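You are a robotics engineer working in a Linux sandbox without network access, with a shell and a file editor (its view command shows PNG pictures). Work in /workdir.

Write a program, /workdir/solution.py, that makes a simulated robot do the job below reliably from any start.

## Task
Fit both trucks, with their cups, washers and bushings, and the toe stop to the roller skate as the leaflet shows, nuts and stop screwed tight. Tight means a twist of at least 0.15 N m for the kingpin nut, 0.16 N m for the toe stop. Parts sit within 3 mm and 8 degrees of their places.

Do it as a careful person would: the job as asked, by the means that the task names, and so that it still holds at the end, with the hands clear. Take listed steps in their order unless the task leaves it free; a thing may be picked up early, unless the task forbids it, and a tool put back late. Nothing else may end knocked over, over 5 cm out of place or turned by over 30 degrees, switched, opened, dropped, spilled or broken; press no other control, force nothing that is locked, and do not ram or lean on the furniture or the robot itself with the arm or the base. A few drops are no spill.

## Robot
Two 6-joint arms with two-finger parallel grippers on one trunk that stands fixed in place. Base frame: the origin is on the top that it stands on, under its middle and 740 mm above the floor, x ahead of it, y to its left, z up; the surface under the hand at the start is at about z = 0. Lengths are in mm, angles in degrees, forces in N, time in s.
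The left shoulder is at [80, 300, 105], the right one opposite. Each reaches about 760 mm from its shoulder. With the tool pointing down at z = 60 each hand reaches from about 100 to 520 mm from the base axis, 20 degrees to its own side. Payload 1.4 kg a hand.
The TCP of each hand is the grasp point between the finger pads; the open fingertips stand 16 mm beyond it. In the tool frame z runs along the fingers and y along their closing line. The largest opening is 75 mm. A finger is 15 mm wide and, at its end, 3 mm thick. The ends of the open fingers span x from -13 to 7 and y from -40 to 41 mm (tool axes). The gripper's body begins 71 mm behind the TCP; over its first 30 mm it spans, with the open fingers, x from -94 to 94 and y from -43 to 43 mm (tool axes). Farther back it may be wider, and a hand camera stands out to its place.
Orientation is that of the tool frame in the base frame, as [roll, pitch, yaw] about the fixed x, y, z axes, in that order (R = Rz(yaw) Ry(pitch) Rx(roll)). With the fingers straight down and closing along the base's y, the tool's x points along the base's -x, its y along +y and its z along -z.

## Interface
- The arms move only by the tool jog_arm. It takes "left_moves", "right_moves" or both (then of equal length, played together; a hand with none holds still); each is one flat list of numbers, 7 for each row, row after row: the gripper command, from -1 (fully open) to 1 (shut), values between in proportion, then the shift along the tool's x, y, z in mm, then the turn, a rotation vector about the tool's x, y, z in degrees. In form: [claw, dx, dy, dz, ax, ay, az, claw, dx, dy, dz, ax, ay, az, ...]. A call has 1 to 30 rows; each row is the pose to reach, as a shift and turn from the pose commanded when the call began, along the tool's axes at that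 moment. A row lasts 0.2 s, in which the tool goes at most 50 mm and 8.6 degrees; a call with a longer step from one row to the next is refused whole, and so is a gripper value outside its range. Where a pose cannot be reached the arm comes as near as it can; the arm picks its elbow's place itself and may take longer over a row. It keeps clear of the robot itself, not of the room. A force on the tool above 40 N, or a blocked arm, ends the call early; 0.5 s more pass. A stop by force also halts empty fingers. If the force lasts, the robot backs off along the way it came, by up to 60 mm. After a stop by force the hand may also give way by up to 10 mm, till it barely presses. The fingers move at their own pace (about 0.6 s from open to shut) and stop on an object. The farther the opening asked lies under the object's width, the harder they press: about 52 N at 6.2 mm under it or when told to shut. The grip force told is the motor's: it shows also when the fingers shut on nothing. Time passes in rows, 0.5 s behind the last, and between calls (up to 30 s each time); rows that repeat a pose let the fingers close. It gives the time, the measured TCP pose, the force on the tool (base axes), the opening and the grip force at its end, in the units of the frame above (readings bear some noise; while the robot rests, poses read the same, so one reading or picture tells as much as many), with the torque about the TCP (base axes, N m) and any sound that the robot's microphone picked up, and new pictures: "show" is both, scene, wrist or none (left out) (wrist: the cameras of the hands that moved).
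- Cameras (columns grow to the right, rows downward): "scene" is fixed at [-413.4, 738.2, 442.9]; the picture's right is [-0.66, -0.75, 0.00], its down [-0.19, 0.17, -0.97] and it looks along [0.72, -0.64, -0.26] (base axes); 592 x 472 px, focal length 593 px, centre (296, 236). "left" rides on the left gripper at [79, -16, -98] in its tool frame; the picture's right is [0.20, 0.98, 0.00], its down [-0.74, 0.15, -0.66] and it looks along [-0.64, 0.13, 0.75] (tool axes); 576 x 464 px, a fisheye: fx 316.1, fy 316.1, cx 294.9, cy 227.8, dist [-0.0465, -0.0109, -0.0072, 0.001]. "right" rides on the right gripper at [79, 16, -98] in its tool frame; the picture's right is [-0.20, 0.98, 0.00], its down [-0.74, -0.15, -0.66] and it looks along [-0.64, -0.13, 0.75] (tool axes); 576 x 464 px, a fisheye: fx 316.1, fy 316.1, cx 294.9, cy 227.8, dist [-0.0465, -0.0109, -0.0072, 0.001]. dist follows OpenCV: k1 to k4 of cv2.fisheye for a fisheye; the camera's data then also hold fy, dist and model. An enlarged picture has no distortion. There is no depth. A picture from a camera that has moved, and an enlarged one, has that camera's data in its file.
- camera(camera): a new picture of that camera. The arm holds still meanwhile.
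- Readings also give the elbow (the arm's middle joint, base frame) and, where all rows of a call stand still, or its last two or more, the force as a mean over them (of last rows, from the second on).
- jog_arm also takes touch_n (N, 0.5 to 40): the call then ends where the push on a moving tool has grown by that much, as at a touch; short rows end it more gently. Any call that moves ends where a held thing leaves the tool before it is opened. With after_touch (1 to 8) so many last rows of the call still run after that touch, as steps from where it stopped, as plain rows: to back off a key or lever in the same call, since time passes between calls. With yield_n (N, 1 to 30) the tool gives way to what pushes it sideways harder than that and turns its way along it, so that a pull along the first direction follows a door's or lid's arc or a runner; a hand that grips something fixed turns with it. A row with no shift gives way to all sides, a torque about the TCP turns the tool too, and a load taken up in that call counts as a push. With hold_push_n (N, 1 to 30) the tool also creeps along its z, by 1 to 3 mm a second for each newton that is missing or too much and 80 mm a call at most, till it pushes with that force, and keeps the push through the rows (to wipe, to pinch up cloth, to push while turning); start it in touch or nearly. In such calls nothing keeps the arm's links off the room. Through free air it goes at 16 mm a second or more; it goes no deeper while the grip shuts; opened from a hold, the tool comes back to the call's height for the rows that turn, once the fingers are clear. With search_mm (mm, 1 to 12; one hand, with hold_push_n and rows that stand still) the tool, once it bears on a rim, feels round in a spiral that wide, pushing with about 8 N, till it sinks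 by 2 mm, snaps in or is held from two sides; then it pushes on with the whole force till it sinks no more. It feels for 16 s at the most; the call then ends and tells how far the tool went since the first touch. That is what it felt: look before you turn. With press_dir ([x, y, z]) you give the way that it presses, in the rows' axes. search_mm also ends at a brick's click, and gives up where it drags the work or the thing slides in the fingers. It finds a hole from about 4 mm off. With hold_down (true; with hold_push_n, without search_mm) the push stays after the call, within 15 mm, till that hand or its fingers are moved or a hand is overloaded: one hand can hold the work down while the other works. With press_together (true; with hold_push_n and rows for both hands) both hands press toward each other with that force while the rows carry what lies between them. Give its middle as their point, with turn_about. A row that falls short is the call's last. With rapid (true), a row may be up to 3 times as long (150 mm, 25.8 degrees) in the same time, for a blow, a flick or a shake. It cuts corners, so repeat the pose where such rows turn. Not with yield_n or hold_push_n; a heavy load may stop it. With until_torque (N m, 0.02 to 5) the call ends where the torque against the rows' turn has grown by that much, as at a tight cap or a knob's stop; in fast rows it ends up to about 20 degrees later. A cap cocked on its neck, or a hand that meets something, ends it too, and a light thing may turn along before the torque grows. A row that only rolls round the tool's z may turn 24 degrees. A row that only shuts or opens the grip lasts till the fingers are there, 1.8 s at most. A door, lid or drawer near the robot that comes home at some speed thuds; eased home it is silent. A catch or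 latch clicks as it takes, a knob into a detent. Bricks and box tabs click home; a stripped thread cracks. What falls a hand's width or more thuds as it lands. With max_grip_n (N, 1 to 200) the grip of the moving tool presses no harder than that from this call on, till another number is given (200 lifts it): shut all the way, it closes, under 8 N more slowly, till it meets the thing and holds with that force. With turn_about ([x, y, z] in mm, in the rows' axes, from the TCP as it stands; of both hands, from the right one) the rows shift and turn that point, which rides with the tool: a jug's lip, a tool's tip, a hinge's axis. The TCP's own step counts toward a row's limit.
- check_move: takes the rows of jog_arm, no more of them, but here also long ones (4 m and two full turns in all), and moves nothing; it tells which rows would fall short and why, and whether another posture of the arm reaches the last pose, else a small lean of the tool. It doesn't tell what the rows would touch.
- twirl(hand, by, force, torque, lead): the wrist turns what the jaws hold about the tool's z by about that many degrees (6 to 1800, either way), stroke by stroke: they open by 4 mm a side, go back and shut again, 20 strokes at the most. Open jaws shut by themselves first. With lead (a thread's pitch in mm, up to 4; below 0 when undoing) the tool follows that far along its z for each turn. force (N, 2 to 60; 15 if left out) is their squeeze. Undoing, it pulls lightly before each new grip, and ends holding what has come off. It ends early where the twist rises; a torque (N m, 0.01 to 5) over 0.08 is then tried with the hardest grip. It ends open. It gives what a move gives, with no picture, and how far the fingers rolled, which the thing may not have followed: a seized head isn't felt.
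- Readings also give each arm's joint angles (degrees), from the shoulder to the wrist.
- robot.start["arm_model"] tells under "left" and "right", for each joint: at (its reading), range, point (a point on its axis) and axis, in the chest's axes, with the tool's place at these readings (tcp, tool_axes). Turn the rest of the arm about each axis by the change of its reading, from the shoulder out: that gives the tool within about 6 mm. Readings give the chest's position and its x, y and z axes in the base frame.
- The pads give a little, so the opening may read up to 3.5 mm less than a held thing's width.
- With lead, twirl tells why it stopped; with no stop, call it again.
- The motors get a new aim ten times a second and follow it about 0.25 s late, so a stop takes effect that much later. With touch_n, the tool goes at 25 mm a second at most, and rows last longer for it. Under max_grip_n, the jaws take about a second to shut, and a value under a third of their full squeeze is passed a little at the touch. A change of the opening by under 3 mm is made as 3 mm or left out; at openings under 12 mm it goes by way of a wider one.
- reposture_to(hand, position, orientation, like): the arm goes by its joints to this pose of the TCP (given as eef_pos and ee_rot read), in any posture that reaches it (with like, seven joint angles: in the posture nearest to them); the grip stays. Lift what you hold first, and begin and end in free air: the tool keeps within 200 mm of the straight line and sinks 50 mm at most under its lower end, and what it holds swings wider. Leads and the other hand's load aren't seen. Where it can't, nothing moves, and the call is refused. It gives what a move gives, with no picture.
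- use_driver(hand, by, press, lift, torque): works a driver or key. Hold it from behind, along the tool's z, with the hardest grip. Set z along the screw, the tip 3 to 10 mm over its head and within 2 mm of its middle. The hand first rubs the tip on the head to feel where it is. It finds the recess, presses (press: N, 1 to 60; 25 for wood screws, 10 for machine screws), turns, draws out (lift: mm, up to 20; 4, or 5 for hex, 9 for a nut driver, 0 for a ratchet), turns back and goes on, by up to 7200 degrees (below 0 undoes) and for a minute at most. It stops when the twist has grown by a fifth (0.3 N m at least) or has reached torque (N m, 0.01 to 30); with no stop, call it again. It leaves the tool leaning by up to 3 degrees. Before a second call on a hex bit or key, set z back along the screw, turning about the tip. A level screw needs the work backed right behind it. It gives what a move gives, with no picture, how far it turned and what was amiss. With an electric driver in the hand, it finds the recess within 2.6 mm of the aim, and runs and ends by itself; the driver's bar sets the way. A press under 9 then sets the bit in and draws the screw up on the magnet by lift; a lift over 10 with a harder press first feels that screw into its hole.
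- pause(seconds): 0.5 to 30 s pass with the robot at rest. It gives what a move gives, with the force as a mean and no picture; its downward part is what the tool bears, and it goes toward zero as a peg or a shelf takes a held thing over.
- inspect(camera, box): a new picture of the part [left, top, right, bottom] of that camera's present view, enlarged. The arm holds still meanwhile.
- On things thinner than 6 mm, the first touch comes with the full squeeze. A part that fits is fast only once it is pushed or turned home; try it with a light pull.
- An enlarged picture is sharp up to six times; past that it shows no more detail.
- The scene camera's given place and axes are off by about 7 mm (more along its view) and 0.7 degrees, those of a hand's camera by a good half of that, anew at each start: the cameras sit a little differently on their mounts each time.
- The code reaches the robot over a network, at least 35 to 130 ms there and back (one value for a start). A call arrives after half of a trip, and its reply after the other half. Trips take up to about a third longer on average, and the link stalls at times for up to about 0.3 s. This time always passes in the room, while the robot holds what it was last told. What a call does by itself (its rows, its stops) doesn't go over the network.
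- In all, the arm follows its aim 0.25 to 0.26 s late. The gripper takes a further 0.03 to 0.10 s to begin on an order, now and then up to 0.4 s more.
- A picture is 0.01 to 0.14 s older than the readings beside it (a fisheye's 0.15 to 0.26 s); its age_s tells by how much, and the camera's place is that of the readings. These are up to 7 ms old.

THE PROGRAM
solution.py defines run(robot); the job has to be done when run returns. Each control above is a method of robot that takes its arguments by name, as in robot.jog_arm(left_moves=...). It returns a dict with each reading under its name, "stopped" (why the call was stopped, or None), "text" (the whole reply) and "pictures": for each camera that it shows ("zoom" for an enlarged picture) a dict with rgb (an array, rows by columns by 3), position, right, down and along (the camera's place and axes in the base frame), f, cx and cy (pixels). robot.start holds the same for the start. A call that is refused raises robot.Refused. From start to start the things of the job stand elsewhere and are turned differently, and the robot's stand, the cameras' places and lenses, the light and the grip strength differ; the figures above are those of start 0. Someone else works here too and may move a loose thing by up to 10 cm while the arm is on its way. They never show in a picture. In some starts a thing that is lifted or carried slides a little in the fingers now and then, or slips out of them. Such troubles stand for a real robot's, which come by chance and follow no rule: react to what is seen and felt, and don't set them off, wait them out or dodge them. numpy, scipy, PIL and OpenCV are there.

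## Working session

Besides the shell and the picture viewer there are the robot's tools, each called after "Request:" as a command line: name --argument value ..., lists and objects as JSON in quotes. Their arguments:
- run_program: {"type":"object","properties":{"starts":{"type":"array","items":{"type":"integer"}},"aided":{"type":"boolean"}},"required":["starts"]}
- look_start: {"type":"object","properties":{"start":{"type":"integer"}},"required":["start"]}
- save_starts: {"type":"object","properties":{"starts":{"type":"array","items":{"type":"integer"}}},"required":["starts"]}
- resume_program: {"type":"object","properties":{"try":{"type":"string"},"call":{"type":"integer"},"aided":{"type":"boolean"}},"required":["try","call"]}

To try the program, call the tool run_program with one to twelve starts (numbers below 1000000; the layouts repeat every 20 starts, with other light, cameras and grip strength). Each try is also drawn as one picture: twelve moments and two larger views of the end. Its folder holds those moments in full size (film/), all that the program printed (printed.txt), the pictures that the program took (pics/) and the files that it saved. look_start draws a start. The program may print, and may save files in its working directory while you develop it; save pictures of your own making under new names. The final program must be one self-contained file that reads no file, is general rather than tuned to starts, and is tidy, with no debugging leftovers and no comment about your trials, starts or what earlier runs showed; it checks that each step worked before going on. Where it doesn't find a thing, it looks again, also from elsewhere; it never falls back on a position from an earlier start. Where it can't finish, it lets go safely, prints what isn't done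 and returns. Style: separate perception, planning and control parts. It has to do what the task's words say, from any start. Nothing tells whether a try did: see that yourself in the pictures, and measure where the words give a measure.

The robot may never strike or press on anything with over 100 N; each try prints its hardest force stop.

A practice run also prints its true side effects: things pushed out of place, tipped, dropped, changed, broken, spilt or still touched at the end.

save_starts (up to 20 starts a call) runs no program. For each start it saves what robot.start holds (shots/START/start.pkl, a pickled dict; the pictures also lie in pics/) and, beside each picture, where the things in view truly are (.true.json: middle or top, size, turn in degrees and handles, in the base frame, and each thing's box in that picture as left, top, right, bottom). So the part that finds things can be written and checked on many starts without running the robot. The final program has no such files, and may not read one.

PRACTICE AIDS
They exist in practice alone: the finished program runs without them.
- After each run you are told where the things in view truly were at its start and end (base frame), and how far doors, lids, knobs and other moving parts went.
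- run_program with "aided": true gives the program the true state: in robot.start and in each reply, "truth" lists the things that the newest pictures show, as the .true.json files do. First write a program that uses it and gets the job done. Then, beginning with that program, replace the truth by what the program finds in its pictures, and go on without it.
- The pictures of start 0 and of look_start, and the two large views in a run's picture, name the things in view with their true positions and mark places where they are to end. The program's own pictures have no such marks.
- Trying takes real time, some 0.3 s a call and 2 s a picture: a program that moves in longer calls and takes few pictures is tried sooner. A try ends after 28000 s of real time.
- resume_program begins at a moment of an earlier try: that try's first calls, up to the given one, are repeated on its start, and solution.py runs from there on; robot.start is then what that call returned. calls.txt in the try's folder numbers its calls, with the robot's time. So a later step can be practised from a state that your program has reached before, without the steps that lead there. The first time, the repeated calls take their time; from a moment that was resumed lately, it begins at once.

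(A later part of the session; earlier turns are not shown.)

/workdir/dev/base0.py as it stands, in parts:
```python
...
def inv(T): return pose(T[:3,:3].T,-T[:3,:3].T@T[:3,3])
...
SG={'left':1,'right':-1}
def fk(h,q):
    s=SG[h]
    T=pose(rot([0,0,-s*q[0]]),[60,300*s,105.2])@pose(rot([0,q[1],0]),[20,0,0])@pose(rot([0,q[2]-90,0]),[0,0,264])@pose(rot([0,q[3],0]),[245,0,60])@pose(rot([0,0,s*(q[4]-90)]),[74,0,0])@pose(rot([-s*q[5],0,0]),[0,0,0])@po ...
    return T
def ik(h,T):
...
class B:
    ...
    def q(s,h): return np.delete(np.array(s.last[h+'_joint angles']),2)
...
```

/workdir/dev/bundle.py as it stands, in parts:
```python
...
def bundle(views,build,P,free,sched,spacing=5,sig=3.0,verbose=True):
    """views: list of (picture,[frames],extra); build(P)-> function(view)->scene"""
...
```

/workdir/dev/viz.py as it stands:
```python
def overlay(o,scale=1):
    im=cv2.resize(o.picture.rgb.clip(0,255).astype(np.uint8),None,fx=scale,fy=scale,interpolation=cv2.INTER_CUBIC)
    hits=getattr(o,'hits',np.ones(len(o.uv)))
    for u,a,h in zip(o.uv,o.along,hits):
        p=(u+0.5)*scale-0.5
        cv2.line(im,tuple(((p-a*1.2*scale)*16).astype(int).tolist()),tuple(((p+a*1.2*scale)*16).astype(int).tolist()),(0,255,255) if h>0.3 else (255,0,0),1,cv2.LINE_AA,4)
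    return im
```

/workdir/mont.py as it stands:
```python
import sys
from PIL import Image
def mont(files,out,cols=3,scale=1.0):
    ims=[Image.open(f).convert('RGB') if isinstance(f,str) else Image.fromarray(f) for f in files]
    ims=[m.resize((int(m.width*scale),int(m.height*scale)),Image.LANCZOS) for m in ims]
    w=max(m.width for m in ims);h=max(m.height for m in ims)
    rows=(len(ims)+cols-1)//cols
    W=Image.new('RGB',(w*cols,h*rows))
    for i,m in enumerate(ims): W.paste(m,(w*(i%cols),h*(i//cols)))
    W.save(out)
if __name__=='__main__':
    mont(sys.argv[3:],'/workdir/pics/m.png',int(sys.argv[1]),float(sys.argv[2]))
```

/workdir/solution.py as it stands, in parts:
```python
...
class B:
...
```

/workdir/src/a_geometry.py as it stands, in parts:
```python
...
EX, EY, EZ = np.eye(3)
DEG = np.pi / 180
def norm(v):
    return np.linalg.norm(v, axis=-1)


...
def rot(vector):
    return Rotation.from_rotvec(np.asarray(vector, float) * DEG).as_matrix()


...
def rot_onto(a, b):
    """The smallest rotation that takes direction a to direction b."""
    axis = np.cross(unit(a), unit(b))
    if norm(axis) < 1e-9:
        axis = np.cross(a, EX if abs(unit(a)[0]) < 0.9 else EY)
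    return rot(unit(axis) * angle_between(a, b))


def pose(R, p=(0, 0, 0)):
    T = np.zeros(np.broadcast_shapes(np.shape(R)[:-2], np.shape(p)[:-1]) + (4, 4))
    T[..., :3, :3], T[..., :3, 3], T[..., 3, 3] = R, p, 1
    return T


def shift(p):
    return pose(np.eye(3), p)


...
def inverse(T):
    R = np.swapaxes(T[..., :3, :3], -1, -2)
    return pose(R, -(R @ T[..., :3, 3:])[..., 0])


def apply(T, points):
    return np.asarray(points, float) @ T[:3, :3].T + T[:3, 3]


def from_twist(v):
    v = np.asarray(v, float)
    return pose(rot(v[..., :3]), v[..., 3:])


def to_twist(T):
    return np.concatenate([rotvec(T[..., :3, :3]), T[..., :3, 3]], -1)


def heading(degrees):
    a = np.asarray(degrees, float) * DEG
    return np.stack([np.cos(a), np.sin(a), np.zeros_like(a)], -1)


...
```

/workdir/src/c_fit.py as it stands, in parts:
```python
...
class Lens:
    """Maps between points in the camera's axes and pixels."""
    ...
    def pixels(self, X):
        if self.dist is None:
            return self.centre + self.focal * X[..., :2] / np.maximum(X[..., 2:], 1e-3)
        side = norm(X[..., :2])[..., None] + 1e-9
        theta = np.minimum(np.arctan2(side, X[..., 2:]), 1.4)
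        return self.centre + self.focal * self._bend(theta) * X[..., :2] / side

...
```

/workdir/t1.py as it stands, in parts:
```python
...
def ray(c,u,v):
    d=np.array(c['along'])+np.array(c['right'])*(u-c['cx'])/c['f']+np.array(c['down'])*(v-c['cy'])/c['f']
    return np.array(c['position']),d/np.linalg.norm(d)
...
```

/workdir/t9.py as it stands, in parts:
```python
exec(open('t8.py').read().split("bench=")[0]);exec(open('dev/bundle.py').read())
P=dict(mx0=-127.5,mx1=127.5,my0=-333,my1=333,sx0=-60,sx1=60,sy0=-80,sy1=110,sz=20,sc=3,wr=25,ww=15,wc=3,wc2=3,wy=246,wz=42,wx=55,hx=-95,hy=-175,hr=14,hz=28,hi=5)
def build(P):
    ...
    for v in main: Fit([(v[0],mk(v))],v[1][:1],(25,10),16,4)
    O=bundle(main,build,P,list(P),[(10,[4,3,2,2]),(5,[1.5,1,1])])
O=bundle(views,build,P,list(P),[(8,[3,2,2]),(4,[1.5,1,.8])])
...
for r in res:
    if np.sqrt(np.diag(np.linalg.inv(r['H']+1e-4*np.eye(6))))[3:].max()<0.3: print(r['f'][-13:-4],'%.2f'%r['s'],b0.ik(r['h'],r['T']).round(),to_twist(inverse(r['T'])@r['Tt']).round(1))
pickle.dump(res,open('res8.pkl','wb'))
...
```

```bash
cd /workdir && sed -i 's/mx0=-127.5,mx1=127.5,my0=-333,my1=333,sx0=-60,sx1=60,sy0=-80,sy1=110,sz=20,sc=3,wr=25/mx0=-130,mx1=130,my0=-330,my1=330,sx0=-60,sx1=60,sy0=-78,sy1=110,sz=21,sc=1.5,wr=27/; s/hz=28/hz=30/; s/<0.3: print/<0.0: print/' t9.py && sed -i 's/list(P),/list(P)[4:],/g; s/len(P)/(len(P)-4)/g' t9.py && python3 t9.py && cat > t10.py <<'EOF'
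import sys;sys.path.insert(0,'dev')
import base0 as b0,pickle
from scipy.optimize import least_squares
exec(open('src/a_geometry.py').read())
res=pickle.load(open('res8.pkl','rb'))
def links(h,q):
    s=b0.SG[h];Ts=[pose(rot([0,0,-s*q[0]]),[60,300*s,105.2])]
    for A in (pose(rot([0,q[1],0]),[20,0,0]),pose(rot([0,q[2]-90,0]),[0,0,264]),pose(rot([0,q[3],0]),[245,0,60]),pose(rot([0,0,s*(q[4]-90)]),[74,0,0]),pose(rot([-s*q[5],0,0]))): Ts.append(Ts[-1]@A)
    return Ts
def grav(h,q):
    s=b0.SG[h];Ts=links(h,q);ax=[-s*EZ,EY,EY,EY,s*EZ,-s*EX]
    m=[0,1.47,.98,.47,.4,.72];c=[[0,0,0],[0,0,132],[122,0,54],[60,0,55],[35,0,0],[95,0,-5]]
    return np.array([sum(np.cross(apply(Ts[k],c[k])-Ts[j][:3,3],[0,0,-9.81e-3*m[k]]) for k in range(j,6))@(Ts[j][:3,:3]@ax[j]) for j in range(6)])
for h in b0.SG:
    R=[r for r in res if r['h']==h];prev=None
    for r in R:
        r['q']=b0.ik(h,r['T'])
        if r['q'] is None: continue
        r['g']=grav(h,r['q']);r['d']=np.sign(r['q']-prev) if prev is not None else 0*r['q'];prev=r['q']
        r['W']=np.linalg.cholesky(np.linalg.inv(np.linalg.inv(r['H']/6+1e-4*np.eye(6))+np.diag([.1,.1,.1,.3,.3,.3])**2)).T
    R=[r for r in R if r['q'] is not None and r['s']>0.35]
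    for name,use in (('mount',[0]),('+off',[0,1]),('+grav',[0,1,2]),('+sign',[0,1,3]),('+grav+sign',[0,1,2,3]),('+all',[0,1,2,3,4]),('+scale',[0,1,2,3,5])):
        def model(x,r):
            X=np.zeros((6,6));X[use]=x.reshape(-1,6)
            return b0.fk(h,r['q']+X[1]+X[2]*r['g']+X[3]*np.tanh(r['g']/np.array([1,.3,.3,.1,.05,.005]))+X[4]*r['d']+X[5]*(r['q']-[0,0,90,60,90,0])/100)@from_twist(X[0]*[.3,.3,.3,2,2,2])
        def f(x): return np.r_[np.concatenate([r['W']@to_twist(inverse(r['Tt'])@model(x,r)) for r in R]),x/1.5]
        s=least_squares(f,np.zeros(6*len(use)),loss='soft_l1');s=least_squares(f,s.x,loss='cauchy',f_scale=2)
        print(h,name,len(R),'cost %.0f'%s.cost,'med %.2f'%np.median(abs(s.fun)),*s.x.reshape(-1,6).round(2))
EOF
python3 t10.py
```

```text
sx0=-58.13(0.37) sx1=58.47(0.36) sy0=-76.50(0.38) sy1=107.77(0.36) sz=21.12(0.17) sc=-0.55(0.37) wr=26.96(0.04) ww=14.75(0.09) wc=2.77(0.18) wc2=2.98(0.14) wy=246.39(0.07) wz=42.00(0.08) wx=55.07(0.05) hx=-95.06(0.09) hy=-173.96(0.12) hr=13.95(0.06) hz=29.25(0.20) hi=4.98(0.10) | support 0.545
sx0=-58.67(0.09) sx1=59.00(0.20) sy0=-76.88(0.17) sy1=108.35(0.14) sz=21.22(0.18) sc=-0.05(0.44) wr=26.94(0.04) ww=14.80(0.10) wc=2.82(0.18) wc2=3.00(0.14) wy=246.50(0.07) wz=41.97(0.08) wx=55.09(0.05) hx=-95.06(0.09) hy=-173.89(0.12) hr=13.97(0.06) hz=29.26(0.20) hi=4.98(0.10) | support 0.544
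sx0=-58.67(0.06) sx1=58.77(0.13) sy0=-76.98(0.13) sy1=108.23(0.10) sz=21.48(0.12) sc=-0.90(0.30) wr=26.92(0.03) ww=14.90(0.05) wc=2.91(0.10) wc2=3.04(0.08) wy=246.26(0.04) wz=42.00(0.05) wx=55.02(0.03) hx=-94.79(0.05) hy=-173.91(0.09) hr=14.10(0.03) hz=29.29(0.11) hi=4.96(0.03) | support 0.533
left mount 33 cost 641 med 3.22 [-2.92  6.67  3.74  1.49  0.45 -1.13]
left +off 33 cost 484 med 2.15 [ 0.11  1.87  0.28  0.47  0.35 -1.75] [ 0.12  1.02 -0.36  1.1   0.17 -1.24]
left +grav 33 cost 302 med 1.35 [0.12 1.66 0.26 1.43 0.43 0.88] [ 0.11  2.2  -5.95  2.63  0.39 -1.16] [ 0.   -0.13  0.65  0.07 -0.75 -0.89]
left +sign 33 cost 415 med 1.83 [ 0.26  1.83  0.3   1.32  0.24 -1.53] [ 0.02  0.7  -0.22  0.68  0.42 -1.28] [ 0.    0.4  -0.22  0.44 -0.63 -0.07]
left +grav+sign 33 cost 279 med 1.28 [0.01 1.8  0.27 1.58 0.35 0.58] [ 0.15  0.97 -2.98  2.41  0.5  -1.16] [-0.   -0.14  0.66 -0.17 -0.02  0.17] [-0.    1.4  -2.96  0.28 -0.41 -0.16]
left +all 33 cost 245 med 1.06 [0.14 1.94 0.28 1.46 0.3  0.11] [ 0.07  1.13 -2.88  2.26  0.35 -1.22] [ 0.   -0.15  0.66 -0.26  0.49 -0.04] [-0.    1.35 -2.88  0.24 -0.36 -0.17] [-0.18  0.04  0.03  0.03  0.08 -0.03]
left +scale 33 cost 211 med 0.88 [-0.13  1.57  0.29  1.33  0.29  0.1 ] [ 0.04  1.55 -1.29  2.38  0.21 -1.27] [-0.   -0.57  1.09 -0.4   0.03  0.04] [-0.    3.37 -6.95  0.18 -0.08 -0.26] [-2.51  6.03  0.12  0.54 -0.53 -0.11]
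right mount 32 cost 380 med 1.86 [-2.5  -1.71 16.21  4.12  4.29  0.65]
right +off 32 cost 234 med 1.03 [-0.7   0.88  0.25  4.03  2.58  0.02] [-0.9  -0.66  1.01 -0.89 -1.26  4.03]
right +grav 32 cost 218 med 0.94 [-0.87  1.01  0.25  4.    2.56  0.5 ] [-0.93 -1.03  2.37 -1.02 -1.29  3.96] [-0.    0.04 -0.25  0.46  0.24 -0.06]
right +sign 32 cost 228 med 1.00 [-0.77  0.81  0.25  4.11  2.51  0.35] [-0.86 -0.38  0.43 -1.22 -1.22  4.05] [-0.   -0.28  0.43  0.51  0.05 -0.05]
right +grav+sign 32 cost 212 med 0.84 [-0.9   0.96  0.25  4.06  2.51  0.64] [-0.91 -0.56  1.14 -1.5  -1.27  3.96] [-0.    0.06 -0.24  0.43  0.11  0.23] [ 0.   -0.55  1.14  0.59  0.06 -0.06]
right +all 32 cost 195 med 0.66 [-0.96  1.01  0.25  4.02  2.52  0.84] [-0.91 -0.59  1.28 -1.42 -1.26  3.97] [-0.    0.06 -0.31  0.47  0.17  0.27] [-0.   -0.51  1.28  0.59  0.05 -0.1 ] [-0.09 -0.05 -0.01 -0.09 -0.1  -0.05]
right +scale 32 cost 184 med 0.67 [-1.21  0.75  0.25  4.37  2.29  1.27] [-0.99 -0.28  0.8  -0.85 -1.2   4.09] [ 0.   -0.   -0.25  0.56  0.15  0.16] [ 0.   -0.24  0.8   0.27  0.08  0.06] [ 0.89  1.7   1.05  0.54  0.28 -0.15]
```

```bash
cd /workdir && cat > t5.py <<'EOF'
exec(open('t1.py').read().split("c3=")[0])
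def at(f,u,v,z):
    o,d=ray(json.load(open(f)),u,v);return o+d*(z-o[2])/d[2]
z1='runs/002_start3/pics/001_zoom.json';s4='shots/4/pics/000_scene.json';s3='shots/3/pics/000_scene.json';s0='shots/0/pics/000_scene.json';s5='shots/5/pics/000_scene.json';s6='shots/6/pics/000_scene.json'
o3=np.array([362,-39,0])
print('leaf bottom',at(z1,147,436,2)-o3,at(z1,579,317,2)-o3)
for z in (220,250,280): print('top',at(z1,9,147,z)-o3,at(z1,521,18,z)-o3)
print('walls',at(s4,286,68,0)-[368,68,0],at(s4,568,147,0)-[368,68,0])
print('mast',at(s3,401,906-472,20),at(s0,480,365,20))
c=json.load(open(s6))
for u,v in ((389,315),(468,128),(455,65)):
    o,d=ray(c,u,v);print('pole',o-d*o[1]/d[1])
o,d=ray(c,200,48);print('shelf',[o+d*(x-o[0])/d[0] for x in (550,650)])
import sys;sys.path.insert(0,'dev')
from base0 import *
L=pickle.load(open('runs/006_start2/log.pkl','rb'))
for h in SG:
  D=[]
  for e in L:
    if e['name']=='jog_arm' and h+'_moves' in e['kw']:
        a=ik(h,e['cmd'][h])
        if a is not None: D.append(np.delete(e['r'][h+'_joint angles'],2)-a)
  D=np.array(D);print(h,D[:15].mean(0),D[-15:].mean(0),D.std(0))
EOF
python3 t5.py
```

```text
leaf bottom [158.27 496.19   2.  ] [156.38  77.75   2.  ]
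top [340.25 508.08 220.  ] [340.36  69.82 220.  ]
top [316.29 498.76 250.  ] [316.4   74.85 250.  ]
top [292.34 489.45 280.  ] [292.44  79.89 280.  ]
walls [ 383.44 -581.39    0.  ] [-402.94 -584.01    0.  ]
mast [ 12.92 -11.92  20.  ] [ 17.41 -22.1   20.  ]
pole [26.92  0.   71.53]
pole [-154.99    0.    542.03]
pole [-115.18    0.    670.44]
shelf [array([550.  , 146.78, 713.78]), array([650.  ,  67.45, 717.04])]
left [ 0.01  0.02 -0.03  0.02  0.04 -0.06] [ 0.08  0.04  0.05 -0.07  0.08  0.04] [0.19 0.25 0.24 0.23 0.27 0.28]
right [-0.02  0.   -0.08  0.05 -0.05  0.05] [ 0.04 -0.05  0.03 -0.01 -0.02  0.03] [0.19 0.22 0.25 0.23 0.27 0.35]
```

```bash
cd /workdir && cat > src/e_plan.py <<'EOF'


# ======================================================================================
# Planning
# ======================================================================================

SIDES = {"left": 1, "right": -1}
JOINT_LOW = np.array([-148, -88, 2, -88, 2, -118.0])
JOINT_HIGH = np.array([173, 118, 175, 88, 178, 118.0])
UPPER_ARM, FOREARM, WRIST_LINK = 264.0, (245.0, 0.0, 60.0), 74.0
FLANGE = pose(rot([0, 90, 0]), [166.25, 0, -44])


def shoulder(side):
    return np.array([60, 300 * side, 105.1])


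def link_poses(side, q):
    """Poses of the five links and the tool, for joint angles of shape (..., 6)."""
    q = np.asarray(q, float)
    joints = ((shoulder(side), -side * EZ, 0), ((20, 0, 0), EY, 0), ((0, 0, UPPER_ARM), EY, 90),
              (FOREARM, EY, 0), ((WRIST_LINK, 0, 0), side * EZ, 90), ((0, 0, 0), -side * EX, 0))
    T, links = np.eye(4), []
    for i, (origin, axis, zero) in enumerate(joints):
        T = T @ pose(rot((q[..., i, None] - zero) * axis), origin)
        links.append(T)
    return links[:5] + [T @ FLANGE]


def forward(side, q):
    return link_poses(side, q)[-1]


def backward(side, T):
    """Joint angles for tool poses of shape (..., 4, 4); beyond the limits where there are none."""
    flange = T @ inverse(FLANGE)
    wrist = flange[..., :3, 3] - shoulder(side)
    swing = np.arctan2(wrist[..., 1], wrist[..., 0])
    R = rot(-swing[..., None] / DEG * EZ) @ flange[..., :3, :3]
    pitch = np.arctan2(-R[..., 2, 0], R[..., 0, 0])
    out = norm(wrist[..., :2]) - 20 - WRIST_LINK * np.cos(pitch)
    up = wrist[..., 2] + WRIST_LINK * np.sin(pitch)
    span = np.hypot(out, up)
    cosine = (UPPER_ARM ** 2 + span ** 2 - np.dot(FOREARM, FOREARM)) / (2 * UPPER_ARM * span)
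    lean = np.arctan2(out, up) - np.arccos(np.clip(cosine, -1, 1))
    droop = np.arctan2(FOREARM[2], FOREARM[0]) - np.arctan2(
        up - UPPER_ARM * np.cos(lean), out - UPPER_ARM * np.sin(lean))
    q = np.stack([-side * swing, lean, droop - lean + np.pi / 2, pitch - droop,
                  np.pi / 2 + side * np.arcsin(np.clip(R[..., 1, 0], -1, 1)),
                  side * np.arctan2(R[..., 1, 2], R[..., 1, 1])], -1) / DEG
    return np.where((np.abs(cosine) < 0.995)[..., None], q, JOINT_LOW - 90)


def slack(q):
    """How far the joints are from their nearest limit."""
    return np.minimum(q - JOINT_LOW, JOINT_HIGH - q).min(-1)


def aim(bearing, lean, roll=0.0):
    """Tool axes with the fingers leaning `lean` from straight down toward `bearing`."""
    bearing, lean, roll = (np.asarray(a, float)[..., None] for a in (bearing, lean, roll))
    return rot(bearing * EZ) @ rot((180 - lean) * EY) @ rot(roll * EZ)


def beads(a, b, radius):
    """Spheres (x, y, z, radius) that cover a capsule."""
    count = int(norm(np.subtract(a, b)) / max(radius, 3)) + 2
    return np.c_[np.linspace(a, b, count), np.full(count, radius)]


LINK_BEADS = [
    np.r_[beads((0, 0, -80), (0, 0, -50), 40), beads((20, -15, 0), (20, 15, 0), 46)],
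    np.r_[beads((0, 0, 50), (0, 0, 220), 40), beads((0, -15, 264), (0, 15, 264), 46)],
    np.r_[beads((60, 0, 60), (215, 0, 60), 30), beads((245, -12, 60), (245, 12, 60), 36)],
    beads((55, 0, 55), (74, 0, 60), 40),
    beads((0, 0, 20), (30, 0, 0), 32),
]


def hand_beads(side, gap):
    """Spheres that cover the gripper and its camera, in the tool's axes."""
    lens = np.array([83, -17 * side, -103])
    rows = [beads((-44, 0, -105), (-44, 0, -150), 36), beads(lens, lens + (3, 0, -3), 19),
            beads(lens, (-15, 0, -118), 9)]
    rows += [beads((x, -34, -82), (x, 34, -82), 18) for x in (-80, -56, -32, -8)]
    for sign in (-1, 1):
        for z, back, front, thick in FINGER_SECTIONS:
            r = thick / 2
            rows.append(beads((back + r, sign * (gap / 2 + r), z), (front - r, sign * (gap / 2 + r), z), r))
    return np.concatenate(rows)


def place_beads(T, spheres):
    return spheres[:, :3] @ np.swapaxes(T[..., :3, :3], -1, -2) + T[..., None, :3, 3]


class Obstacles:
    """Boxes (pose, three half sizes) and upright drums (pose, radius and half height)."""

    def __init__(self, items):
        self.poses = np.array([T for T, _ in items])
        self.round = np.array([len(half) == 2 for _, half in items])
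        self.half = np.array([(half[0], half[-2], half[-1]) for _, half in items], float)

    def _distances(self, points, which):
        T = self.poses[which]
        R = T[:, :3, :3]
        local = (points @ np.hstack(R)).reshape(points.shape[:-1] + (len(T), 3))
        local = np.abs(local - np.einsum("ki,kij->kj", T[:, :3, 3], R))
        drum = self.round[which]
        local[..., drum, 0] = local[..., drum, 1] = norm(local[..., drum, :2])
        beyond = local - self.half[which]
        inside = np.minimum(beyond.max(-1), 0)
        beyond[..., drum, 1] = 0
        return norm(np.maximum(beyond, 0)) + inside

    def clearance(self, T, spheres, enough=40.0):
        """The gap between the obstacles and spheres that ride on each of the poses T (n, 4, 4)."""
        result = np.full(len(T), enough)
        for group in np.array_split(spheres, -(-len(spheres) // 24)):
            middle = group.mean(0, keepdims=True)
            bound = (norm(group[:, :3] - middle[:, :3]) + group[:, 3]).max()
            near = self._distances(place_beads(T, middle)[:, 0], slice(None)) - bound < result[:, None]
            for k in np.flatnonzero(near.any(0)):
                rows = near[:, k]
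                gaps = self._distances(place_beads(T[rows], group), [k])[..., 0] - group[:, 3]
                result[rows] = np.minimum(result[rows], gaps.min(1))
        return result


def slab(T, low, high):
    return T @ shift(np.add(low, high) / 2), np.subtract(high, low) / 2


def drum(T, radius, bottom, top):
    return T @ shift(EZ * (bottom + top) / 2), (radius, (top - bottom) / 2)


MAST = [drum(shift((10, 0, 0)), 50, 0, 90), drum(pose(rot([0, -21, 0]), (27, 0, 70)), 22, 0, 520),
        slab(np.eye(4), (-190, -70, 560), (-50, 70, 720))]


class Space:
    """Where one arm, with its opening and its load, may go while the other stands still."""

    def __init__(self, arm, gap, obstacles, other_beads, load=None):
        self.arm, self.other = arm, other_beads
        self.obstacles = Obstacles(obstacles + MAST)
        self.hand = hand_beads(arm.side, gap)
        if load is not None:
            self.hand = np.r_[self.hand, load]
        self.coarse = self.hand[(self.hand[:, 3] > 4) | (np.arange(len(self.hand)) % 6 == 0)]

    def hand_clearance(self, T):
        return self.obstacles.clearance(T, self.hand)

    def arm_clearance(self, q):
        """The gap of the links to the room, and of the whole arm to itself and the other arm."""
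        q = np.atleast_2d(q)
        links = link_poses(self.arm.side, q)
        groups = LINK_BEADS + [self.coarse]
        centres = [place_beads(T, group) for T, group in zip(links, groups)]

        def apart(i, others, radii):
            gaps = norm(centres[i][:, :, None] - others[..., None, :, :]) - groups[i][:, 3:] - radii
            return gaps.min((1, 2))

        gaps = [self.obstacles.clearance(links[i], groups[i]) for i in (1, 2, 3, 4)]
        gaps += [apart(i, centres[k], groups[k][:, 3]) + 8 for i, k in ((5, 0), (5, 1), (3, 0), (4, 0))]
        if len(self.other):
            gaps += [apart(i, self.other[:, :3], self.other[:, 3]) - 12 for i in (1, 2, 3, 4, 5)]
        return np.min(gaps, 0)

    def clearance(self, q):
        q = np.atleast_2d(q)
        return np.minimum(self.hand_clearance(self.arm.true_pose(q)), self.arm_clearance(q))

    def route(self, start, goal, margin=18.0):
        """Joint waypoints from start to goal, or None."""
        ends = np.array([start, goal])
        spots, gaps = forward(self.arm.side, ends)[:, :3, 3], self.clearance(ends)

        def free(a, b):
            q = np.linspace(a, b, int(np.abs((b - a) * [1, 1, 1, 0.6, 0.5, 0.3]).max() / 1.5) + 2)
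            away = norm(forward(self.arm.side, q)[:, None, :3, 3] - spots)
            return (self.clearance(q) > np.minimum((gaps - 1.5 + 0.15 * away).min(1), margin)).all()

        if free(start, goal):
            return [goal]
        rng = np.random.default_rng(1)
        scale = rng.uniform(0.2, 1, (400, 1)) * [35, 35, 40, 35, 30, 40]
        vias = start + (goal - start) * rng.uniform(0, 1, (400, 1)) + rng.standard_normal((400, 6)) * scale
        vias = vias[(slack(vias) > 3) & (vias[:, 2] > 30)]
        vias = vias[self.clearance(vias) > margin + 8]
        vias = vias[np.argsort(norm(vias - start) + norm(vias - goal))]
        outward, inward = [], []
        for via in vias:
            leaves, arrives = free(start, via), free(via, goal)
            if leaves and arrives:
                return [via, goal]
            outward += [via] * int(leaves)
            inward += [via] * int(arrives)
            if min(len(outward), len(inward)) >= 6:
                break
        pairs = sorted(itertools.product(outward[:12], inward[:12]),
                       key=lambda p: norm(p[0] - start) + norm(p[1] - p[0]) + norm(goal - p[1]))
        return next(([a, b, goal] for a, b in pairs if free(a, b)), None)
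EOF
cat > dev/explore.py <<'EOF'
FINGER_SECTIONS=[(15,-3,6,3),(10,-6,6,4),(4,-10,6,5),(-3,-15,6,7),(-12,-22,6,9),(-24,-32,6,12),(-40,-55,6,18),(-58,-90,6,26)]
class XArm:
    def __init__(s,h,st):
        s.name=h;s.side=SIDES[h];s.read(st);s.cmd=s.T.copy();p=st['pictures'][h]
        s.mount=inverse(s.T)@pose(Rotation.from_matrix(np.array([p['right'],p['down'],p['along']]).T).as_matrix(),p['position']);s.lens=Lens(p);s.gap=75
    def read(s,r): s.T=pose(Rotation.from_euler('xyz',r[s.name+'_ee_rot'],degrees=True).as_matrix(),r[s.name+'_eef_pos']);s.q=backward(s.side,s.T)
    def true_pose(s,q): return forward(s.side,q)
class X:
    def __init__(s,robot,mat):
        s.r=robot;s.a={h:XArm(h,robot.start) for h in SIDES};B=shift([mat[0],mat[1],0])
        s.obs=[slab(B,(-500,-900,-50),(500,900,0)),slab(B,(-170,-380,0),(130,380,32)),slab(B,(-60,200,0),(140,380,70)),slab(B,(-60,-380,0),(140,-200,70)),slab(B,(-48,-125,0),(48,115,252)),slab(B@pose(rot([0,32,0]),[157,0,0]),(0,70,0),(100,505,305)),slab(B,(380,-900,0),(500,900,900)),slab(B,(-500,-700,0),(500,-578,900))]
    def space(s,h):
        o=s.a['left' if h=='right' else 'right'];hb=hand_beads(o.side,o.gap)
        ob=np.concatenate([np.c_[place_beads(T,g),g[:,3]] for T,g in zip(link_poses(o.side,o.q),LINK_BEADS+[hb[(hb[:,3]>8)|(np.arange(len(hb))%6==0)]])])
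        return Space(s.a[h],s.a[h].gap,s.obs,ob)
    def rows(s,h,Ts,gap=None,**kw):
        a=s.a[h]
        if gap is not None: a.gap=gap
        for i in range(0,len(Ts),30):
            tw=to_twist(inverse(a.cmd)@np.array(Ts[i:i+30]));a.cmd=np.array(Ts[i:i+30][-1])
            r=s.r.jog_arm(**{h+'_moves':np.c_[np.full(len(tw),1-a.gap/37.5),tw[:,3:],tw[:,:3]].ravel().tolist()},**kw)
            for b in s.a.values(): b.read(r)
            if r['stopped']: note('STOP',r['stopped']);break
        return r
    def goq(s,h,q,hold=2):
        a=s.a[h];q0=backward(a.side,a.cmd);W=s.space(h).route(q0,q)
        if W is None: note('no route');return None
        Ts=[]
        for w in W:
            for n in range(1,200):
                P=forward(a.side,q0+(w-q0)*(0.5-0.5*np.cos(np.linspace(0.3,np.pi-.3,n+1))/np.cos(.3))[:,None]);d=to_twist(inverse(P[:-1])@P[1:])
                if norm(d[:,:3]).max()<8.2 and norm(d[:,3:]).max()<45: break
            Ts+=list(P[1:]);q0=w
        return s.rows(h,Ts+[Ts[-1]]*hold)
    def go(s,h,T):
        q=backward(s.a[h].side,T)
        if slack(q)<0: note('unreach',T[:3,3]);return None
        return s.goq(h,q)
    def look(s,h,t,az,el,d,ups=(24,30,18)):
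        a=s.a[h];v=-(heading(az)*np.cos(el*DEG)+EZ*np.sin(el*DEG));c=np.array(t)-v*d;T=[];cost=[]
        for up in ups:
            for sd in (0,-15,15):
                T+=list(pose(rot(v*np.arange(0,360,8)[:,None])@rot_onto(rot([up,0,0])@rot([0,sd,0])@EZ,v),c)@inverse(a.mount));cost+=[abs(sd)+2*abs(up-ups[0])]*45
        q=backward(a.side,np.array(T));cost=np.array(cost)+abs(q[:,4]-90)+.5*abs(q[:,5]);ok=slack(q)>3;q=q[ok];cost=cost[ok]
        if len(q):
            ok=s.space(h).clearance(q)>15;q=q[ok];cost=cost[ok]
        if not len(q): note('no view',h,t,az,el);return None
        return s.goq(h,q[cost.argmin()])
    def zoom(s,h,P,rad):
        a=s.a[h];x=apply(inverse(a.T@a.mount),P);u=a.lens.pixels(x);w=316*rad/norm(x)
        return s.r.inspect(camera=h,box=[int(max(0,u[0]-w)),int(max(0,u[1]-w)),int(min(576,u[0]+w)),int(min(464,u[1]+w))])
EOF
cat > dev/rec.py <<'EOF'


import pickle as _pk, time as _tm, traceback as _tb, os as _os
np.set_printoptions(precision=2,suppress=True,linewidth=200)
_T0=_tm.time()
class Rec:
    me=None
    def __init__(s,robot):
        s._r=robot;s.start=robot.start;s.Refused=robot.Refused;s.n=0;s.f=open('log.pkl','wb');s.t=0;s.truth={};Rec.me=s;s.tag=None;s._put('start',{},robot.start)
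    def _put(s,name,kw,r):
        if isinstance(r,dict):
            s.t=r.get('time_s',s.t);s.truth=r.get('truth',s.truth)
            r=dict(r,pictures={c:dict(p,rgb=cv2.imencode('.png',p['rgb'],[cv2.IMWRITE_PNG_COMPRESSION,1])[1] if KEEP else (p['rgb'].shape,int(p['rgb'].astype(np.int64).sum()))) for c,p in (r.get('pictures') or {}).items()})
        _pk.dump(dict(n=s.n,name=name,kw=kw,r=r,tag=s.tag),s.f);s.f.flush()
    def __getattr__(s,name):
        def call(**kw):
            s.n+=1
            try: r=getattr(s._r,name)(**kw)
            except s.Refused as e:
                s._put(name,kw,str(e));note('REFUSED',name,e);raise
            s._put(name,kw,r);return r
        return call
KEEP=False
def note(*a):
    with open('notes.txt','a') as f: print('[%d %.0fs %.0f]'%(Rec.me.n,Rec.me.t,_tm.time()-_T0),*a,file=f)
EOF
cat > dev/load.py <<'EOF'
import pickle,glob,sys,time,json,os
sys.path.insert(0,'/workdir')
from mont import mont
np.set_printoptions(precision=2,suppress=True,linewidth=200)
class LazyPic(dict):
    def __getitem__(s,k):
        return cv2.imread(dict.__getitem__(s,'file'))[...,::-1].copy() if k=='rgb' else dict.__getitem__(s,k)
def rundir(r): return glob.glob('/workdir/runs/%03d_*'%r)[0] if isinstance(r,int) else r
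def load(r):
    d=rundir(r);L=[]
    with open(d+'/log.pkl','rb') as f:
        while True:
            try: L.append(pickle.load(f))
            except EOFError: break
    F={c:sorted(glob.glob(d+'/pics/*_%s.png'%c),key=lambda f:int(os.path.basename(f).split('_')[0])) for c in ('left','right','scene','zoom')}
    for e in L[::-1]:
        if isinstance(e['r'],dict):
            for c,p in list(e['r']['pictures'].items()): e['r']['pictures'][c]=LazyPic(p,file=F[c].pop() if F[c] else None)
    return L
def campose(p): return pose(Rotation.from_matrix(np.array([p['right'],p['down'],p['along']]).T).as_matrix(),p['position'])
def readpose(r,h): return pose(Rotation.from_euler('xyz',r[h+'_ee_rot'],degrees=True).as_matrix(),r[h+'_eef_pos'])
EOF
cat > x1.py <<'EOF'
def run(robot):
    robot=Rec(robot);x=X(robot,(318,18))
    def view(h,t,az,el,d,rads,tag,**kw):
        robot.tag=tag
        if x.look(h,t,az,el,d,**kw) is None: return
        robot.camera(camera=h)
        for r in rads: x.zoom(h,*(r if isinstance(r,tuple) else (t,r)))
    for h,s in SIDES.items():
        a=x.a[h];robot.tag='fingers'
        x.go(h,pose(aim(-20*s,-5),[270,18+170*s,70]));robot.camera(camera=h)
        for g in (75,40,10):
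            x.rows(h,[a.cmd],gap=g);robot.inspect(camera=h,box=[170,120,410,360])
        x.rows(h,[a.cmd],gap=75)
        for az,el in ((180,10),(180,45),(135,10),(135,30),(100,20),(120,50)):
            view(h,[318,10,215],az*s,el,200,[([318,68,222],45),([318,-50,222],55)],'skate')
        for tag,t,r in ((('nut',[204,54,18],22),('nut2',[178,115,11],22),('cup',[222,8,20],22),('truck',[399,339,22],60)) if s>0 else (('stop',[179,-151,19],35),('cup',[189,-93,20],22))):
            for az,el in ((135,75),(135,35),(60,35),(220,35)):
                view(h,t,az*s,el,190,[r],tag)
        x.go(h,pose(aim(0,5),[260,300*s,165]))
    robot.tag='friction';a=x.a['left']
    x.go('left',pose(aim(-44,40),[318,51,290]));q=backward(1,a.cmd)
    for k in list(range(0,12))+list(range(12,-12,-1))+list(range(-12,1)):
        x.rows('left',[forward(1,q+k*0.1*np.array([1,1,-1,1,1,1]))])
        if k%2==0: robot.inspect(camera='left',box=[150,0,450,220])
    for R in (aim(-20,70),aim(-30,45,-40)):
        x.go('right',pose(aim(0,5),[260,-300,165]))
        T=pose(R,[230,60,300]);x.go('left',T);x.rows('left',[T],gap=20);robot.tag='side';robot.camera(camera='left')
        for az,el in ((-110,0),(-100,25)): view('right',apply(T,[-10,0,-25]),az,el,230,[130,55],'side',ups=(14,20,26))
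EOF
cat src/a_geometry.py src/c_fit.py src/e_plan.py dev/rec.py dev/explore.py x1.py > solution.py; python3 - <<'EOF'
exec(open('/workdir/solution.py').read())
import pickle,time
st=pickle.load(open('/workdir/shots/8/start.pkl','rb'))
class R:
    start=st;Refused=Exception
x=X(R,(318,18));q=np.array([10,20,80,60,70,30.]);print(backward(1,forward(1,q)),backward(-1,forward(-1,q)))
t=time.time();print(x.space('left').route(x.a['left'].q,backward(1,pose(aim(-44,40),[318,51,290]))),time.time()-t,len(hand_beads(1,75)))
EOF
```

```text
[10. 20. 80. 60. 70. 30.] [10. 20. 80. 60. 70. 30.]
[array([21.76, 11.65, 59.26, 69.24, 93.75,  2.78]), array([43.98,  0.8 , 71.08, 68.13, 89.99, -0.02])] 0.4748554229736328 126
```

Request:
run_program --starts '[8]' --aided true

```text
start 8: the program ran to its end; ended at 240 s after 226 calls; force stops 0; side effects: none; picture: runs/007_start8/film.png
truly, at the start (base frame, mm): pivot cup middle [222.0, 8.0, 20.0], turned -128.0 degrees; cushion washer middle [223.0, 263.0, 23.0], turned -90.0 degrees; yellow bushing middle [271.0, 263.0, 18.0], turned -90.0 degrees; skate truck middle [399.0, 339.0, 22.0], turned -9.0 degrees; cushion washer middle [223.0, 318.0, 23.0], turned -90.0 degrees; pivot cup middle [189.0, -93.0, 20.0], turned 75.0 degrees; cushion washer middle [223.0, -227.0, 23.0], turned -90.0 degrees; yellow bushing middle [405.0, -309.0, 18.0], turned 97.0 degrees; skate truck middle [363.0, -227.0, 32.0], turned -90.0 degrees; yellow bushing middle [304.0, -287.0, 18.0], turned -90.0 degrees; cushion washer middle [223.0, -282.0, 23.0], turned -90.0 degrees; kingpin nut middle [178.0, 115.0, 11.0], turned -136.0 degrees; kingpin nut middle [204.0, 54.0, 18.0], turned 58.0 degrees; toe stop middle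 [179.0, -151.0, 19.0], turned 69.0 degrees; left wheel of the rear truck middle [397.0, 285.0, 40.0], turned to -29.4 degrees (shut 0.0, open 360.0); right wheel of the front truck middle [418.0, -238.0, 42.0], turned to -0.0 degrees (shut 0.0, open 360.0)
truly, at the end (base frame, mm): pivot cup middle [222.0, 8.0, 20.0], turned -128.0 degrees; cushion washer middle [223.0, 263.0, 23.0], turned -90.0 degrees; yellow bushing middle [271.0, 263.0, 18.0], turned -90.0 degrees; skate truck middle [399.0, 339.0, 22.0], turned -9.0 degrees; yellow bushing middle [179.0, 335.0, 11.0], turned 76.0 degrees; cushion washer middle [223.0, 318.0, 23.0], turned -90.0 degrees; pivot cup middle [189.0, -93.0, 20.0], turned 75.0 degrees; cushion washer middle [223.0, -227.0, 23.0], turned -90.0 degrees; yellow bushing middle [405.0, -309.0, 18.0], turned 97.0 degrees; skate truck middle [363.0, -227.0, 32.0], turned -90.0 degrees; yellow bushing middle [304.0, -287.0, 18.0], turned -90.0 degrees; kingpin nut middle [178.0, 115.0, 11.0], turned -137.0 degrees; kingpin nut middle [204.0, 54.0, 18.0], turned 58.0 degrees; toe stop middle [179.0, -151.0, 19.0], turned 69.0 degrees; roller skate middle [318.0, 15.0, 132.0], turned -90.0 degrees; skate kit board middle [318.0, 18.0, 21.0], turned -90.0 degrees
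truly, parts that move: left wheel of the rear truck turns from 0 (shut) to 360 (open) degrees: -29.4 at the start, -29.4 to -29.4 on the way, -29.4 at the end; right wheel of the front truck turns from 0 (shut) to 360 (open) degrees: -0 at the start, -0 to -0 on the way, -0 at the end; left wheel of the front truck turns from 0 (shut) to 360 (open) degrees: -0 at the start, -0 to -0 on the way, -0 at the end; right wheel of the rear truck turns from 0 (shut) to 360 (open) degrees: -5.7 at the start, -5.7 to -5.7 on the way, -5.7 at the end
```

```bash
cd /workdir; cat runs/007_start8/notes.txt; cat > env.py <<'EOF'
import glob as _g
for _f in sorted(_g.glob('/workdir/src/*.py'))+['/workdir/dev/viz.py','/workdir/dev/load.py','/workdir/dev/bundle.py']: exec(compile(open(_f).read(),_f,'exec'))
EOF
cat > t11.py <<'EOF'
exec(open('env.py').read())
L=load(7);seen={}
for e in L:
    for t in e['r'].get('truth',[]):
        if t['name'] in('roller skate','skate kit board') or 'leaf' in t['name']: seen[t['name']]=t
print(seen)
Z=[e for e in L if 'zoom' in e['r']['pictures'] and e['tag'] in ('nut','nut2','cup','truck','stop')]
print([(e['n'],e['tag']) for e in Z])
mont([e['r']['pictures']['zoom']['rgb'] for e in Z],'pics/m.png',6,0.56)
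q0=None
for e in L:
    if e['tag']=='friction' and e['name']=='jog_arm' and 'left_moves' in e['kw']:
        q=backward(1,readpose(e['r'],'left'))-backward(1,pose(aim(-44,40),[318,51,290]))
        if len(e['kw']['left_moves'])==7 and abs(q).max()<3: print(*((q*[1,1,-1,1,1,1])*100).round().astype(int),end=' | ')
EOF
python3 t11.py
```

```text
[48 54s 86] no view left [178, 115, 11] 135 35
[51 59s 94] no view left [178, 115, 11] 220 35
[57 70s 108] no view left [222, 8, 20] 60 35
[67 92s 137] no view left [399, 339, 22] 60 35
[107 132s 200] no view right [179, -151, 19] -135 35
{'roller skate': {'name': 'roller skate', 'centre': [318.0, 15.0, 132.0], 'size': [225.0, 120.0, 241.0], 'yaw': -90.0, 'tilt': 0, 'foot_top_z': [12.0, 253.0]}, 'skate kit board': {'name': 'skate kit board', 'centre': [318.0, 18.0, 21.0], 'size': [660.0, 260.0, 41.0], 'yaw': -90.0, 'tilt': 0, 'foot_top_z': [0.0, 41.0]}}
[(36, 'nut'), (39, 'nut'), (42, 'nut'), (45, 'nut'), (48, 'nut2'), (51, 'nut2'), (54, 'cup'), (57, 'cup'), (60, 'cup'), (64, 'truck'), (67, 'truck'), (70, 'truck'), (107, 'stop'), (110, 'stop'), (113, 'stop'), (116, 'cup'), (119, 'cup'), (122, 'cup'), (126, 'cup')]
-4 -25 -25 10 37 20 | -4 -25 -25 10 37 20 | -4 -25 -25 10 37 20 | 24 -25 -28 -3 42 26 | 24 -25 -28 -3 42 26 | 25 21 17 36 45 42 | 25 21 17 36 45 42 | 36 15 6 31 46 43 | 59 56 60 83 58 46 | 78 75 84 100 59 60 | 78 75 84 100 59 60 | 85 75 82 97 63 66 | 88 75 82 97 59 60 | 88 75 82 97 59 60 | 83 78 91 112 56 57 | 79 83 95 113 60 61 | 79 83 95 113 60 61 | 79 83 95 113 60 61 | 67 57 39 52 56 44 | 66 58 36 49 55 43 | 51 59 46 57 52 40 | 55 26 8 13 48 57 | 19 25 2 7 25 30 | 21 25 4 10 26 31 | 21 30 36 27 32 39 | 19 30 39 29 31 38 | -3 -19 -30 -32 4 5 | -1 -20 -32 -32 -1 -1 | -23 -19 -39 -40 -8 -10 | -24 -21 -40 -40 -9 -11 | -24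 -21 -40 -40 -9 -11 | -63 -71 -84 -83 -51 -48 | -63 -71 -84 -83 -51 -48 | -73 -72 -86 -83 -58 -56 | -82 -72 -91 -78 -63 -62 | -91 -81 -103 -91 -69 -69 | -121 -109 -127 -126 -123 -106 | -108 -102 -111 -108 -104 -97 | -108 -100 -107 -106 -110 -104 | -96 -108 -123 -114 -103 -95 | -96 -108 -123 -114 -103 -95 | -85 -108 -123 -114 -102 -94 | -88 -110 -127 -116 -104 -96 | -53 -50 -26 -15 -51 -48 | -58 -49 -24 -15 -64 -52 | -58 -49 -24 -15 -64 -52 | -58 -49 -29 -20 -64 -52 | -48 -47 -43 -26 -51 -37 | -30 -49 -43 -23 -53 -38 | 
```

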